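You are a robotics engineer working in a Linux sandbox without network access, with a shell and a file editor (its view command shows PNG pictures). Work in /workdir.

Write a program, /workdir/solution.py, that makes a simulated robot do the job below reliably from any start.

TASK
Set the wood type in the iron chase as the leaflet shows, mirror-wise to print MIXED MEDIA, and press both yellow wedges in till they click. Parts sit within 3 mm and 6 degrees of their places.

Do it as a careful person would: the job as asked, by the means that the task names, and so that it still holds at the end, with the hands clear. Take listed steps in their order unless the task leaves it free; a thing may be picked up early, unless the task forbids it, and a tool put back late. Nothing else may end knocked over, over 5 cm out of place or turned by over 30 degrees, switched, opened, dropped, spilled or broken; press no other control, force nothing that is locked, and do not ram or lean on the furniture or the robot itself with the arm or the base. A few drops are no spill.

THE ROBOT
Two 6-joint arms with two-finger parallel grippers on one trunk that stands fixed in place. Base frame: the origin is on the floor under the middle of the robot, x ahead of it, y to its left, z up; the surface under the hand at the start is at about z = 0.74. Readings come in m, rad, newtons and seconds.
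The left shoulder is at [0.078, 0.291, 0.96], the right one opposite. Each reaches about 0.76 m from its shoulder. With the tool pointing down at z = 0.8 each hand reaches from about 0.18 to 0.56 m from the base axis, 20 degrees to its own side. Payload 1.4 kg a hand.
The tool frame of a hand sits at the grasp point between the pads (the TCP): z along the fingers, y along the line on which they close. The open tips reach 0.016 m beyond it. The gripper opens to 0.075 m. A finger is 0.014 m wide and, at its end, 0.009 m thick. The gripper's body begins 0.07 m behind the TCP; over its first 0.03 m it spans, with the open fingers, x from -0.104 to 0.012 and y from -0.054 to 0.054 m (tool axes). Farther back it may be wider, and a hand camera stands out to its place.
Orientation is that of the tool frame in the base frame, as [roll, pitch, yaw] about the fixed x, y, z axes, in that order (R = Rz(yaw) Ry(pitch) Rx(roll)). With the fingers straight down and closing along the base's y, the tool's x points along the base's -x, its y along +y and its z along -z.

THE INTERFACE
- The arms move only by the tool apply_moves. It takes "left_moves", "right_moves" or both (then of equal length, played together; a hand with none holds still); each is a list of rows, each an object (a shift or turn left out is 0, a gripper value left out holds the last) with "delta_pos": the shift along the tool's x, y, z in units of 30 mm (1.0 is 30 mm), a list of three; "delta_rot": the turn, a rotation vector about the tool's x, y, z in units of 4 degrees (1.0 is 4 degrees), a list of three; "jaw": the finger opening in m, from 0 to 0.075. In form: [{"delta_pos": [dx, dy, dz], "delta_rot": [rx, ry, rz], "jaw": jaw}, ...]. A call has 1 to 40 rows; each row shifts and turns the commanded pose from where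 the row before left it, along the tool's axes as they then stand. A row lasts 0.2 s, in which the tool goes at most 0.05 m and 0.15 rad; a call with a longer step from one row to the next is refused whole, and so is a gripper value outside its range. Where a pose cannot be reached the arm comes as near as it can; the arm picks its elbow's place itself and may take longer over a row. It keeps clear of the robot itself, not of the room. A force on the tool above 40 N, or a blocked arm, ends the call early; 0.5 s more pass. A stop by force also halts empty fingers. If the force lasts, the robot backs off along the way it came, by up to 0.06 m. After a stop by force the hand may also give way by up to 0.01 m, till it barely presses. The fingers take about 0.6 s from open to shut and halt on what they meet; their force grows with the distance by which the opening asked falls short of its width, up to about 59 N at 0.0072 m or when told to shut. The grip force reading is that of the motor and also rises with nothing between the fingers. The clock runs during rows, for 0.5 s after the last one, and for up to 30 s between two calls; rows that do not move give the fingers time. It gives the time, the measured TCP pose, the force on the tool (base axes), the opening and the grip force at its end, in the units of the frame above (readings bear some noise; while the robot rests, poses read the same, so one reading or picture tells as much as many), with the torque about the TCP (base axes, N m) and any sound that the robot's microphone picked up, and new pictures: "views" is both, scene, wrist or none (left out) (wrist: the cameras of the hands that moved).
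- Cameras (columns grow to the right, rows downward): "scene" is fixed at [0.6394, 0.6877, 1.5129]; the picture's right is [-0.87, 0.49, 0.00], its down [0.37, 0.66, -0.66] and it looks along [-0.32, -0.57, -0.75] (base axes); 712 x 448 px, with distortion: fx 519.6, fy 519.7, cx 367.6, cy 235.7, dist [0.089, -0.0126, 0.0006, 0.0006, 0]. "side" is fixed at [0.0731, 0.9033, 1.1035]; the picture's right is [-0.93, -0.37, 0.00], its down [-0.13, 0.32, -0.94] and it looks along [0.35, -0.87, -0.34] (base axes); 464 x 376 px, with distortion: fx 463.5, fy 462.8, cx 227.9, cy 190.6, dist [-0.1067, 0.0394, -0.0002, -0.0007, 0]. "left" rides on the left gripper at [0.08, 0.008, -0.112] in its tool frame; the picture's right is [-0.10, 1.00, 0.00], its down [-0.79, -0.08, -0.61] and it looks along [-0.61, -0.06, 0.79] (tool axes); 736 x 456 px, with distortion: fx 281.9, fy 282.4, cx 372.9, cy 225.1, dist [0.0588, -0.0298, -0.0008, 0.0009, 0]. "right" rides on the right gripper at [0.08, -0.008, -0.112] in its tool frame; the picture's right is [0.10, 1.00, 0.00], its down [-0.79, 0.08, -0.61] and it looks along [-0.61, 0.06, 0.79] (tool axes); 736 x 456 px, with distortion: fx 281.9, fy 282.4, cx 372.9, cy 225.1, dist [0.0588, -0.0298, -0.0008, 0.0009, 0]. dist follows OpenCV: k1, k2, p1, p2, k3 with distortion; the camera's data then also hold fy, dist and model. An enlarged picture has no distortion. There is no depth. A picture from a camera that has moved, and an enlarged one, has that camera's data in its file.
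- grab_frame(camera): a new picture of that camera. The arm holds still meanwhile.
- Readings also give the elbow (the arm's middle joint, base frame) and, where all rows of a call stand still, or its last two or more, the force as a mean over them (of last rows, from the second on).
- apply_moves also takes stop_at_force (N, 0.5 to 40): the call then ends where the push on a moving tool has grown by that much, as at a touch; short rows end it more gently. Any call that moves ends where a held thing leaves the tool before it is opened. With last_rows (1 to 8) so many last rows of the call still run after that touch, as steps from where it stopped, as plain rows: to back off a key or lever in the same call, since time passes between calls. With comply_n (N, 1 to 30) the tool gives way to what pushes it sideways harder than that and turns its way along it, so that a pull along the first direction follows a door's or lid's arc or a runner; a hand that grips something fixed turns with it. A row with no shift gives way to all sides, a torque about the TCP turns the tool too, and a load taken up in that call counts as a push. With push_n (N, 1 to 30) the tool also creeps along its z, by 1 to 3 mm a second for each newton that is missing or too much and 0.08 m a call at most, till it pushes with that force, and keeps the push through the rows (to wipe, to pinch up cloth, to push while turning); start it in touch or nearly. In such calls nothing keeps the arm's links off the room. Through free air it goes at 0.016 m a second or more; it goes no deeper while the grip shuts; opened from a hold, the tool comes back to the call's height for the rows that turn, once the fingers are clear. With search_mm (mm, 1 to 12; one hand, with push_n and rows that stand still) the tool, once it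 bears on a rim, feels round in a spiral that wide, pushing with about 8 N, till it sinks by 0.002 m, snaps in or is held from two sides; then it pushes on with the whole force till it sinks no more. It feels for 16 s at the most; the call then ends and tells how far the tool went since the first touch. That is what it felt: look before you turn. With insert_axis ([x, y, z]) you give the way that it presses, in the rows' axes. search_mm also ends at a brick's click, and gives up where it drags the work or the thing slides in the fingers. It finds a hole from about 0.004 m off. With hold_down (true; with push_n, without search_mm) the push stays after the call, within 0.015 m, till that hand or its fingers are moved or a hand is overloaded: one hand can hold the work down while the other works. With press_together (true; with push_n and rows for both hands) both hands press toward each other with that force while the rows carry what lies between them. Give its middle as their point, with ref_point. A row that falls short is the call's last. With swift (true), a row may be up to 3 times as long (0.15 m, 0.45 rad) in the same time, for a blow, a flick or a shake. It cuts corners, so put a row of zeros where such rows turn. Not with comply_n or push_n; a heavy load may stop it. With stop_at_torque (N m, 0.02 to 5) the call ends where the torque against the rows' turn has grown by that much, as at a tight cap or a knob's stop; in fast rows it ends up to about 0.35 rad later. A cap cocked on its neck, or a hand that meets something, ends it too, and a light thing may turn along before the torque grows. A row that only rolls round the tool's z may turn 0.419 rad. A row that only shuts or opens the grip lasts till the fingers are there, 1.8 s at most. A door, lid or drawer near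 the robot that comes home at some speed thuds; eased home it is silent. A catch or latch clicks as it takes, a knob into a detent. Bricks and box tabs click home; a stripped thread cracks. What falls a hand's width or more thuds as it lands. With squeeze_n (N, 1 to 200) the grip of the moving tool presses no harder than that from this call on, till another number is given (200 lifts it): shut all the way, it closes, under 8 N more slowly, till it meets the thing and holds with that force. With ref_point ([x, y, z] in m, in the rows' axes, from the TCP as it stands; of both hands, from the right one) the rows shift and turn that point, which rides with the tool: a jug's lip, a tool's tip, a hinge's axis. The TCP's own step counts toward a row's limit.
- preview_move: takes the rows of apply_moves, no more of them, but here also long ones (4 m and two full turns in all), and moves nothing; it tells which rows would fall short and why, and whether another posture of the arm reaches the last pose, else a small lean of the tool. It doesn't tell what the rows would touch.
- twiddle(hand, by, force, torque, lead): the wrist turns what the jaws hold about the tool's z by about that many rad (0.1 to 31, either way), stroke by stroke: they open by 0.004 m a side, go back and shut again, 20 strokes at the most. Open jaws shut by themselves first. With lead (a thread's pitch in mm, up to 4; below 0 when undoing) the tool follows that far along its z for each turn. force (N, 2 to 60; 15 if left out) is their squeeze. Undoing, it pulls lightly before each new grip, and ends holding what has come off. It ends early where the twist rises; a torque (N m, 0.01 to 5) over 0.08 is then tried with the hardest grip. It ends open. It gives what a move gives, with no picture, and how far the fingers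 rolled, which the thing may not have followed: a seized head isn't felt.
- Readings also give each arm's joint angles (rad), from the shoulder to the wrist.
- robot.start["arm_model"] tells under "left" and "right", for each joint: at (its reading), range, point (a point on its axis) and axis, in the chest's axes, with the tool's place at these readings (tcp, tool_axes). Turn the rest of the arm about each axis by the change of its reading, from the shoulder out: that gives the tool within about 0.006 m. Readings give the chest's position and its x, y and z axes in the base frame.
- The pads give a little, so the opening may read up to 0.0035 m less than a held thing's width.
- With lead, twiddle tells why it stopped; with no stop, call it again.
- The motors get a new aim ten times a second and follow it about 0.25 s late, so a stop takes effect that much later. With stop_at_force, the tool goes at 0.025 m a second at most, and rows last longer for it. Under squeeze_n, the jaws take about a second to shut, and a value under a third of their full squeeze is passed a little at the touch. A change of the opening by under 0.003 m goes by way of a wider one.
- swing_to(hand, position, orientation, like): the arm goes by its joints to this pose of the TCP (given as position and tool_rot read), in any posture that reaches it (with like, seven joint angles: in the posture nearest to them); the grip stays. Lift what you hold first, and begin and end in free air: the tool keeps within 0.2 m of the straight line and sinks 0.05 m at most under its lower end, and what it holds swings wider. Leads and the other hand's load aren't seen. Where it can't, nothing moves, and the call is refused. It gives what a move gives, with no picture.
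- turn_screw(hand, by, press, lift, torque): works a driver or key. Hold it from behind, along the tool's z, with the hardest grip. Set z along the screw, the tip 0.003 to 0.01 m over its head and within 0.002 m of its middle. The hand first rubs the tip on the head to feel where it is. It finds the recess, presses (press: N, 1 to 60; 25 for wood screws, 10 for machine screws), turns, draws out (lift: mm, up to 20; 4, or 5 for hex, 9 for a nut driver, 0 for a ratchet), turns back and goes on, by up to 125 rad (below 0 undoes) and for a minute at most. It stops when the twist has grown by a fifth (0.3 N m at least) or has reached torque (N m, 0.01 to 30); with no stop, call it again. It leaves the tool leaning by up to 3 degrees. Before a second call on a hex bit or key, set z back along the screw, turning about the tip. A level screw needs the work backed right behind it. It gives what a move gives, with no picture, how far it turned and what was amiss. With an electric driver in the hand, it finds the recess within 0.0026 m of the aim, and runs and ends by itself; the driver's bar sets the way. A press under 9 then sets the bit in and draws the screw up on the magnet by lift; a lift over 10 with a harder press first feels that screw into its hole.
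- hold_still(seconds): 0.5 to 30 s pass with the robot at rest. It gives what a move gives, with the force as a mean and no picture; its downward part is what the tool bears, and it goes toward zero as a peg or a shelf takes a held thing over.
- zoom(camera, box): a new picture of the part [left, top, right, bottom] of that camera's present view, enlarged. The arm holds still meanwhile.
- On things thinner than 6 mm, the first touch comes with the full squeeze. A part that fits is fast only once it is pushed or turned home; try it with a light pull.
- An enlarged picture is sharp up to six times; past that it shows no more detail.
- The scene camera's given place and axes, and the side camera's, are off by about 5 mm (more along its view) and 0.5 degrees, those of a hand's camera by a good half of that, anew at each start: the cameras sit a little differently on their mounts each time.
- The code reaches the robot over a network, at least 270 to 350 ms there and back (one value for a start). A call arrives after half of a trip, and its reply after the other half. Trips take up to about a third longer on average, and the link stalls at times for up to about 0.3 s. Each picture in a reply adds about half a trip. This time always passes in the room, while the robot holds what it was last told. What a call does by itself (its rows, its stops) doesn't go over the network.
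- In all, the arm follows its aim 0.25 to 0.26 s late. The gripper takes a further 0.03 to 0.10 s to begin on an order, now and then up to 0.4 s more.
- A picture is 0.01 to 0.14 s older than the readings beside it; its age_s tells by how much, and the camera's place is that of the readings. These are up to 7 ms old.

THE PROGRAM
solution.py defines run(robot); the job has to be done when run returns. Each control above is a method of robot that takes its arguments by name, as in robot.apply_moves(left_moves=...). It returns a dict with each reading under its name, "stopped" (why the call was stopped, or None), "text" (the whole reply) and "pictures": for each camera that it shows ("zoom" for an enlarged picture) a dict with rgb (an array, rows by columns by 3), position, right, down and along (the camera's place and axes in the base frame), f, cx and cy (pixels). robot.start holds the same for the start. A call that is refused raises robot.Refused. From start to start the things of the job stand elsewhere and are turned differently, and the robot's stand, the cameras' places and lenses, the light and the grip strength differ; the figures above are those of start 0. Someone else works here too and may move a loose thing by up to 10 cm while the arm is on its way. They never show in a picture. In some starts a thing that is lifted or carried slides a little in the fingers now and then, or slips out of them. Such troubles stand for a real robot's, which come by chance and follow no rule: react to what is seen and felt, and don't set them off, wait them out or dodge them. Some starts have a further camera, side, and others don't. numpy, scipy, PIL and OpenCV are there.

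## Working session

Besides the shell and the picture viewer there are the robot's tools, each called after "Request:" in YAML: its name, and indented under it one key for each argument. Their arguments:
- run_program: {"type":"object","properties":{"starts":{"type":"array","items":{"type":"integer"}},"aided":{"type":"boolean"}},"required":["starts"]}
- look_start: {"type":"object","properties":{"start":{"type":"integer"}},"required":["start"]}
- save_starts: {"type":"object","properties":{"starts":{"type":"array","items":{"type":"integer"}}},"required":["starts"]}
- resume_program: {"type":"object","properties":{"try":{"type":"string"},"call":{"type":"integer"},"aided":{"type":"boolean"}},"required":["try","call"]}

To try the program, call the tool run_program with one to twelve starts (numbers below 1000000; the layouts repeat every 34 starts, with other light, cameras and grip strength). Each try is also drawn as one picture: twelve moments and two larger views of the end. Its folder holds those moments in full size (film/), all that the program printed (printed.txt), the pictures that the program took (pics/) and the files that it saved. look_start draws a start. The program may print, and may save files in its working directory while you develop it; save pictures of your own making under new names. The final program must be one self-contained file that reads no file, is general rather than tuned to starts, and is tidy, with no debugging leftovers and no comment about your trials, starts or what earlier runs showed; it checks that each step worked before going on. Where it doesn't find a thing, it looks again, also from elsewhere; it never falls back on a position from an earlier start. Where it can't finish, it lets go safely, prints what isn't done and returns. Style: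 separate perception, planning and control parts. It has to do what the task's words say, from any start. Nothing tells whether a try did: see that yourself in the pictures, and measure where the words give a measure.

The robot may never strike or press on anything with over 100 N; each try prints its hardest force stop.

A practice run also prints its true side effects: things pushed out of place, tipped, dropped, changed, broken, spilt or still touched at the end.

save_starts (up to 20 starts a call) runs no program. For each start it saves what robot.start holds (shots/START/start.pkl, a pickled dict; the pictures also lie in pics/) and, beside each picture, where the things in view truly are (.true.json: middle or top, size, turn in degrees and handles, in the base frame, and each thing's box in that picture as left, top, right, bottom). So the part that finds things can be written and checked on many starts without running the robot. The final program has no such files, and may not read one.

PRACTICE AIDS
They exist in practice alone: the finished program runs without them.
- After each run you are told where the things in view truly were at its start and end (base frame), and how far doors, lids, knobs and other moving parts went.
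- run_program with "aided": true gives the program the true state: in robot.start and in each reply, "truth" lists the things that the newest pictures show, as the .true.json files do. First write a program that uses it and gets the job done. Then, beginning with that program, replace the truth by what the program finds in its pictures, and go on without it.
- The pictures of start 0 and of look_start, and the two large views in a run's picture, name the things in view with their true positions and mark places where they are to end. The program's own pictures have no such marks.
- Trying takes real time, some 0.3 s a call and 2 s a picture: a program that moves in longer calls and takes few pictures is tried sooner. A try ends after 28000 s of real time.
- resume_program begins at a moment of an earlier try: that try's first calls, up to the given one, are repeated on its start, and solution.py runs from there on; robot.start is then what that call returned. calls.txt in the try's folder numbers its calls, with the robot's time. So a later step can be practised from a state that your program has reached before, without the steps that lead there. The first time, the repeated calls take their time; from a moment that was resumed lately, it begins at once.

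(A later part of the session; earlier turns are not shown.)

Request:
run_program:
  starts: [8,7,2,11,12,13]
  aided: true

```text
start 8: the program ran to its end; ended at 937 s after 381 calls; force stops 0; side effects: none; picture: runs/025_start8/film.png
truly, at the start (base frame, m): iron chase middle [0.332, 0.1, 0.754], turned -90.0 degrees; letter m block middle [0.506, 0.358, 0.758], turned 47.0 degrees; letter i block middle [0.27, -0.061, 0.758], turned -125.0 degrees; letter x block middle [0.518, 0.071, 0.758], turned 94.0 degrees; letter e block middle [0.362, -0.283, 0.758], turned -67.0 degrees; letter d block middle [0.384, 0.441, 0.758], turned -129.0 degrees; red diamond block middle [0.216, -0.205, 0.755], turned 34.0 degrees; blue star block middle [0.426, -0.257, 0.758], turned 90.0 degrees; letter m block middle [0.45, 0.119, 0.758], turned -7.0 degrees; letter e block middle [0.218, -0.005, 0.755], turned -103.0 degrees; letter d block middle [0.409, 0.501, 0.756], turned 66.0 degrees; letter i block middle [0.471, -0.181, 0.758], turned 82.0 degrees; letter a block middle [0.202, 0.182, 0.752], turned -12.0 degrees; spacing bar middle [0.482, -0.052, 0.752], turned 93.0 degrees; yellow wedge middle [0.497, 0.238, 0.756], turned -135.0 degrees; yellow wedge middle [0.545, -0.143, 0.756], turned -146.0 degrees
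truly, at the end (base frame, m): iron chase middle [0.333, 0.099, 0.754], turned -90.0 degrees; letter m block middle [0.303, 0.055, 0.763], turned -90.0 degrees; letter i block middle [0.362, 0.05, 0.763], turned -90.0 degrees; letter x block middle [0.362, 0.074, 0.763], turned -90.0 degrees; letter e block middle [0.362, 0.101, 0.763], turned -90.0 degrees; letter d block middle [0.303, 0.112, 0.763], turned -90.0 degrees; red diamond block middle [0.362, 0.159, 0.763], turned 90.0 degrees; blue star block middle [0.303, 0.021, 0.763], turned -90.0 degrees; letter m block middle [0.362, 0.024, 0.763], turned -90.0 degrees; letter e block middle [0.303, 0.085, 0.763], turned -90.0 degrees; letter d block middle [0.362, 0.128, 0.763], turned -90.0 degrees; letter i block middle [0.303, 0.134, 0.763], turned 90.0 degrees; letter a block middle [0.303, 0.159, 0.763], turned -90.0 degrees; spacing bar middle [0.333, 0.1, 0.757], turned 90.0 degrees; yellow wedge middle [0.362, 0.185, 0.762], turned 90.0 degrees; yellow wedge middle [0.303, 0.185, 0.762], turned -90.0 degrees
The type is set and both wedges have clicked.

start 7: the program ran to its end; ended at 1045 s after 431 calls; force stops 0; side effects: none; picture: runs/025_start7/film.png
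truly, at the start (base frame, m): iron chase middle [0.511, 0.105, 0.754], turned -2.0 degrees; letter m block middle [0.422, 0.483, 0.758], turned -110.0 degrees; letter i block middle [0.324, -0.005, 0.756], turned 118.0 degrees; letter x block middle [0.567, 0.396, 0.758], turned -96.0 degrees; letter e block middle [0.302, 0.059, 0.752], turned -17.0 degrees; letter d block middle [0.614, 0.264, 0.758], turned -115.0 degrees; red diamond block middle [0.59, -0.044, 0.758], turned -177.0 degrees; blue star block middle [0.48, 0.243, 0.758], turned 91.0 degrees; letter m block middle [0.336, 0.37, 0.758], turned -40.0 degrees; letter e block middle [0.514, -0.086, 0.758], turned -77.0 degrees; letter d block middle [0.312, 0.292, 0.755], turned -52.0 degrees; letter i block middle [0.356, -0.17, 0.758], turned -106.0 degrees; letter a block middle [0.501, 0.472, 0.758], turned 54.0 degrees; spacing bar middle [0.479, 0.316, 0.752], turned -175.0 degrees; yellow wedge middle [0.644, 0.207, 0.756], turned -3.0 degrees; yellow wedge middle [0.354, -0.076, 0.756], turned 117.0 degrees
truly, at the end (base frame, m): iron chase middle [0.512, 0.105, 0.754], turned -2.0 degrees; letter m block middle [0.556, 0.075, 0.763], turned -2.0 degrees; letter i block middle [0.562, 0.134, 0.763], turned 178.0 degrees; letter x block middle [0.539, 0.134, 0.763], turned 178.0 degrees; letter e block middle [0.511, 0.135, 0.763], turned -2.0 degrees; letter d block middle [0.499, 0.076, 0.763], turned -2.0 degrees; red diamond block middle [0.454, 0.137, 0.763], turned -2.0 degrees; blue star block middle [0.589, 0.074, 0.763], turned 178.0 degrees; letter m block middle [0.588, 0.133, 0.763], turned -2.0 degrees; letter e block middle [0.525, 0.076, 0.763], turned -2.0 degrees;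 letter d block middle [0.485, 0.136, 0.763], turned -2.0 degrees; letter i block middle [0.476, 0.077, 0.763], turned -2.0 degrees; letter a block middle [0.451, 0.078, 0.763], turned -2.0 degrees; spacing bar middle [0.512, 0.105, 0.757], turned 178.0 degrees; yellow wedge middle [0.426, 0.079, 0.762], turned -2.0 degrees; yellow wedge middle [0.427, 0.137, 0.762], turned 179.0 degrees
The type is set and both wedges have clicked.

start 2: the program ran to its end; ended at 1161 s after 440 calls; force stops 0; side effects: none; picture: runs/025_start2/film.png
truly, at the start (base frame, m): iron chase middle [0.429, -0.038, 0.754], turned -90.0 degrees; letter m block middle [0.39, 0.123, 0.758], turned 112.0 degrees; letter i block middle [0.338, -0.345, 0.758], turned 155.0 degrees; letter x block middle [0.487, 0.358, 0.757], turned -107.0 degrees; letter e block middle [0.589, -0.317, 0.758], turned 100.0 degrees; letter d block middle [0.403, 0.321, 0.758], turned -168.0 degrees; red diamond block middle [0.338, -0.199, 0.758], turned 11.0 degrees; blue star block middle [0.323, 0.028, 0.757], turned 124.0 degrees; letter m block middle [0.383, 0.254, 0.758], turned 105.0 degrees; letter e block middle [0.453, -0.412, 0.758], turned 86.0 degrees; letter d block middle [0.322, 0.186, 0.756], turned -117.0 degrees; letter i block middle [0.4, -0.379, 0.758], turned 33.0 degrees; letter a block middle [0.492, 0.306, 0.758], turned 75.0 degrees; spacing bar middle [0.549, 0.068, 0.752], turned 94.0 degrees; yellow wedge middle [0.585, 0.198, 0.756], turned -13.0 degrees; yellow wedge middle [0.598, -0.259, 0.756], turned -84.0 degrees
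truly, at the end (base frame, m): iron chase middle [0.429, -0.038, 0.754], turned -90.0 degrees; letter m block middle [0.458, -0.114, 0.763], turned -90.0 degrees; letter i block middle [0.458, -0.088, 0.763], turned -90.0 degrees; letter x block middle [0.458, -0.064, 0.763], turned 90.0 degrees; letter e block middle [0.4, -0.053, 0.763], turned -90.0 degrees; letter d block middle [0.4, -0.026, 0.763], turned -90.0 degrees; red diamond block middle [0.459, 0.021, 0.763], turned 89.0 degrees; blue star block middle [0.399, -0.117, 0.763], turned 90.0 degrees; letter m block middle [0.4, -0.083, 0.763], turned -90.0 degrees; letter e block middle [0.459, -0.037, 0.763], turned -90.0 degrees; letter d block middle [0.459, -0.01, 0.763], turned -90.0 degrees; letter i block middle [0.4, -0.004, 0.763], turned 90.0 degrees; letter a block middle [0.4, 0.021, 0.763], turned -90.0 degrees; spacing bar middle [0.429, -0.038, 0.757], turned 89.0 degrees; yellow wedge middle [0.459, 0.047, 0.762], turned -90.0 degrees; yellow wedge middle [0.4, 0.047, 0.762], turned -91.0 degrees
Setback: the spacing bar is not where it was.
Setback: the spacing bar lies otherwise than thought.
Setback: the spacing bar lies otherwise than thought.
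The type is set and both wedges have clicked.

start 11: the program ran to its end; ended at 991 s after 382 calls; force stops 0; side effects: none; picture: runs/025_start11/film.png
truly, at the start (base frame, m): iron chase middle [0.382, 0.1, 0.754], turned -90.0 degrees; letter m block middle [0.416, 0.495, 0.757], turned -11.0 degrees; letter i block middle [0.422, -0.146, 0.758], turned 87.0 degrees; letter x block middle [0.286, 0.407, 0.758], turned 27.0 degrees; letter e block middle [0.564, -0.042, 0.758], turned 143.0 degrees; letter d block middle [0.269, 0.301, 0.755], turned -170.0 degrees; red diamond block middle [0.512, -0.17, 0.758], turned 119.0 degrees; blue star block middle [0.566, -0.234, 0.758], turned -146.0 degrees; letter m block middle [0.341, 0.261, 0.758], turned -10.0 degrees; letter e block middle [0.261, 0.067, 0.752], turned 3.0 degrees; letter d block middle [0.268, 0.174, 0.755], turned 45.0 degrees; letter i block middle [0.263, -0.064, 0.752], turned 16.0 degrees; letter a block middle [0.575, 0.242, 0.758], turned 83.0 degrees; spacing bar middle [0.527, 0.1, 0.752], turned -88.0 degrees; yellow wedge middle [0.406, 0.329, 0.756], turned 47.0 degrees; yellow wedge middle [0.353, -0.294, 0.756], turned 29.0 degrees
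truly, at the end (base frame, m): iron chase middle [0.383, 0.1, 0.754], turned -90.0 degrees; letter m block middle [0.353, 0.055, 0.763], turned -90.0 degrees; letter i block middle [0.353, 0.135, 0.763], turned 90.0 degrees; letter x block middle [0.412, 0.074, 0.763], turned -90.0 degrees; letter e block middle [0.353, 0.086, 0.763], turned -90.0 degrees; letter d block middle [0.412, 0.128, 0.763], turned -90.0 degrees; red diamond block middle [0.412, 0.16, 0.763], turned -90.0 degrees; blue star block middle [0.353, 0.022, 0.763], turned -90.0 degrees; letter m block middle [0.412, 0.024, 0.763], turned -90.0 degrees; letter e block middle [0.412, 0.102, 0.763], turned -90.0 degrees; letter d block middle [0.353, 0.112, 0.763], turned -90.0 degrees; letter i block middle [0.412, 0.051, 0.763], turned -90.0 degrees; letter a block middle [0.354, 0.16, 0.763], turned -90.0 degrees; spacing bar middle [0.383, 0.1, 0.757], turned 90.0 degrees; yellow wedge middle [0.412, 0.185, 0.762], turned 90.0 degrees; yellow wedge middle [0.353, 0.185, 0.762], turned 90.0 degrees
The type is set and both wedges have clicked.

start 12: the program ran to its end; ended at 1016 s after 390 calls; force stops 0; side effects: none; picture: runs/025_start12/film.png
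truly, at the start (base frame, m): iron chase middle [0.382, 0.05, 0.754], turned -90.0 degrees; letter m block middle [0.562, 0.232, 0.758], turned -7.0 degrees; letter i block middle [0.273, -0.11, 0.756], turned -134.0 degrees; letter x block middle [0.538, 0.285, 0.758], turned 98.0 degrees; letter e block middle [0.347, -0.141, 0.758], turned -96.0 degrees; letter d block middle [0.454, 0.195, 0.758], turned -99.0 degrees; red diamond block middle [0.253, -0.171, 0.752], turned -178.0 degrees; blue star block middle [0.425, -0.355, 0.755], turned -39.0 degrees; letter m block middle [0.404, 0.277, 0.758], turned -160.0 degrees; letter e block middle [0.527, -0.301, 0.758], turned 57.0 degrees; letter d block middle [0.277, 0.119, 0.757], turned -122.0 degrees; letter i block middle [0.348, -0.322, 0.758], turned -149.0 degrees; letter a block middle [0.545, 0.111, 0.758], turned 33.0 degrees; spacing bar middle [0.483, 0.058, 0.752], turned 94.0 degrees; yellow wedge middle [0.548, -0.087, 0.756], turned 142.0 degrees; yellow wedge middle [0.366, -0.101, 0.756], turned -96.0 degrees
truly, at the end (base frame, m): iron chase middle [0.383, 0.05, 0.754], turned -90.0 degrees; letter m block middle [0.412, -0.026, 0.763], turned -90.0 degrees; letter i block middle [0.353, 0.084, 0.763], turned 90.0 degrees; letter x block middle [0.412, 0.024, 0.763], turned -90.0 degrees; letter e block middle [0.412, 0.051, 0.763], turned -90.0 degrees; letter d block middle [0.412, 0.078, 0.763], turned -90.0 degrees; red diamond block middle [0.412, 0.109, 0.763], turned 90.0 degrees; blue star block middle [0.353, -0.029, 0.763], turned 90.0 degrees; letter m block middle [0.353, 0.005, 0.763], turned -90.0 degrees; letter e block middle [0.353, 0.035, 0.763], turned -90.0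 degrees; letter d block middle [0.353, 0.062, 0.763], turned -90.0 degrees; letter i block middle [0.412, 0.0, 0.763], turned -90.0 degrees; letter a block middle [0.353, 0.109, 0.763], turned -90.0 degrees; spacing bar middle [0.383, 0.05, 0.757], turned 90.0 degrees; yellow wedge middle [0.353, 0.135, 0.762], turned -89.0 degrees; yellow wedge middle [0.412, 0.135, 0.762], turned -90.0 degrees
Setback: the letter M is not where it was.
The type is set and both wedges have clicked.

start 13: the program ran to its end; ended at 1658 s after 447 calls; force stops 0; side effects: none; picture: runs/025_start13/film.png
truly, at the start (base frame, m): iron chase middle [0.432, 0.05, 0.754], turned -90.0 degrees; letter m block middle [0.63, 0.12, 0.758], turned -89.0 degrees; letter i block middle [0.41, -0.095, 0.758], turned 106.0 degrees; letter x block middle [0.382, 0.269, 0.758], turned 61.0 degrees; letter e block middle [0.443, -0.277, 0.758], turned -86.0 degrees; letter d block middle [0.454, 0.211, 0.758], turned -97.0 degrees; red diamond block middle [0.61, -0.165, 0.758], turned -14.0 degrees; blue star block middle [0.323, 0.127, 0.756], turned -43.0 degrees; letter m block middle [0.565, 0.325, 0.758], turned 48.0 degrees; letter e block middle [0.349, -0.232, 0.758], turned -102.0 degrees; letter d block middle [0.313, -0.005, 0.755], turned -51.0 degrees; letter i block middle [0.377, -0.32, 0.758], turned 96.0 degrees; letter a block middle [0.458, 0.429, 0.758], turned -50.0 degrees; spacing bar middle [0.538, -0.219, 0.752], turned 86.0 degrees; yellow wedge middle [0.602, -0.092, 0.756], turned 93.0 degrees; yellow wedge middle [0.437, -0.387, 0.75], turned 85.0 degrees
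truly, at the end (base frame, m): iron chase middle [0.432, 0.05, 0.754], turned -90.0 degrees; letter m block middle [0.403, 0.005, 0.763], turned -90.0 degrees; letter i block middle [0.403, 0.084, 0.763], turned 90.0 degrees; letter x block middle [0.462, 0.024, 0.763], turned -90.0 degrees; letter e block middle [0.403, 0.035, 0.763], turned -90.0 degrees; letter d block middle [0.462, 0.078, 0.763], turned -90.0 degrees; red diamond block middle [0.462, 0.109, 0.763], turned 90.0 degrees; blue star block middle [0.403, -0.029, 0.763], turned 90.0 degrees; letter m block middle [0.462, -0.026, 0.763], turned -90.0 degrees; letter e block middle [0.462, 0.051, 0.763], turned -90.0 degrees; letter d block middle [0.403, 0.062, 0.763], turned -90.0 degrees; letter i block middle [0.462, 0.0, 0.763], turned -90.0 degrees; letter a block middle [0.403, 0.11, 0.763], turned -90.0 degrees; spacing bar middle [0.433, 0.049, 0.757], turned 90.0 degrees; yellow wedge middle [0.602, -0.092, 0.756], turned 93.0 degrees; yellow wedge middle [0.437, -0.387, 0.75], turned 85.0 degrees
Setback: the yellow wedge lies otherwise than thought.
Setback: no grip is found for the yellow wedge.
Setback: no grip is found for the yellow wedge.
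Setback: no grip is found for the yellow wedge.
Setback: no grip is found for the yellow wedge.
Setback: no grip is found for the yellow wedge.
Setback: no grip is found for the yellow wedge.
Setback: no grip is found for the yellow wedge.
Setback: no grip is found for the yellow wedge.
Setback: no grip is found for the yellow wedge.
Setback: no grip is found for the yellow wedge.
Setback: no grip is found for the yellow wedge.
Setback: no grip is found for the yellow wedge.
Setback: no grip is found for the yellow wedge.
Setback: no grip is found for the yellow wedge.
Setback: no grip is found for the yellow wedge.
Setback: no grip is found for the yellow wedge.
Setback: no grip is found for the yellow wedge.
Setback: no grip is found for the yellow wedge.
Setback: no grip is found for the yellow wedge.
Setback: no grip is found for the yellow wedge.
Setback: no grip is found for the yellow wedge.
Setback: no grip is found for the yellow wedge.
Setback: no grip is found for the yellow wedge.
Setback: no grip is found for the yellow wedge.
Setback: no grip is found for the yellow wedge.
Setback: no grip is found for the yellow wedge.
Setback: no grip is found for the yellow wedge.
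Setback: no grip is found for the yellow wedge.
Setback: no grip is found for the yellow wedge.
Setback: no grip is found for the yellow wedge.
Setback: no grip is found for the yellow wedge.
Stopped, since the work makes no headway.
Not done: yellow wedge (far row), yellow wedge (near row).
```

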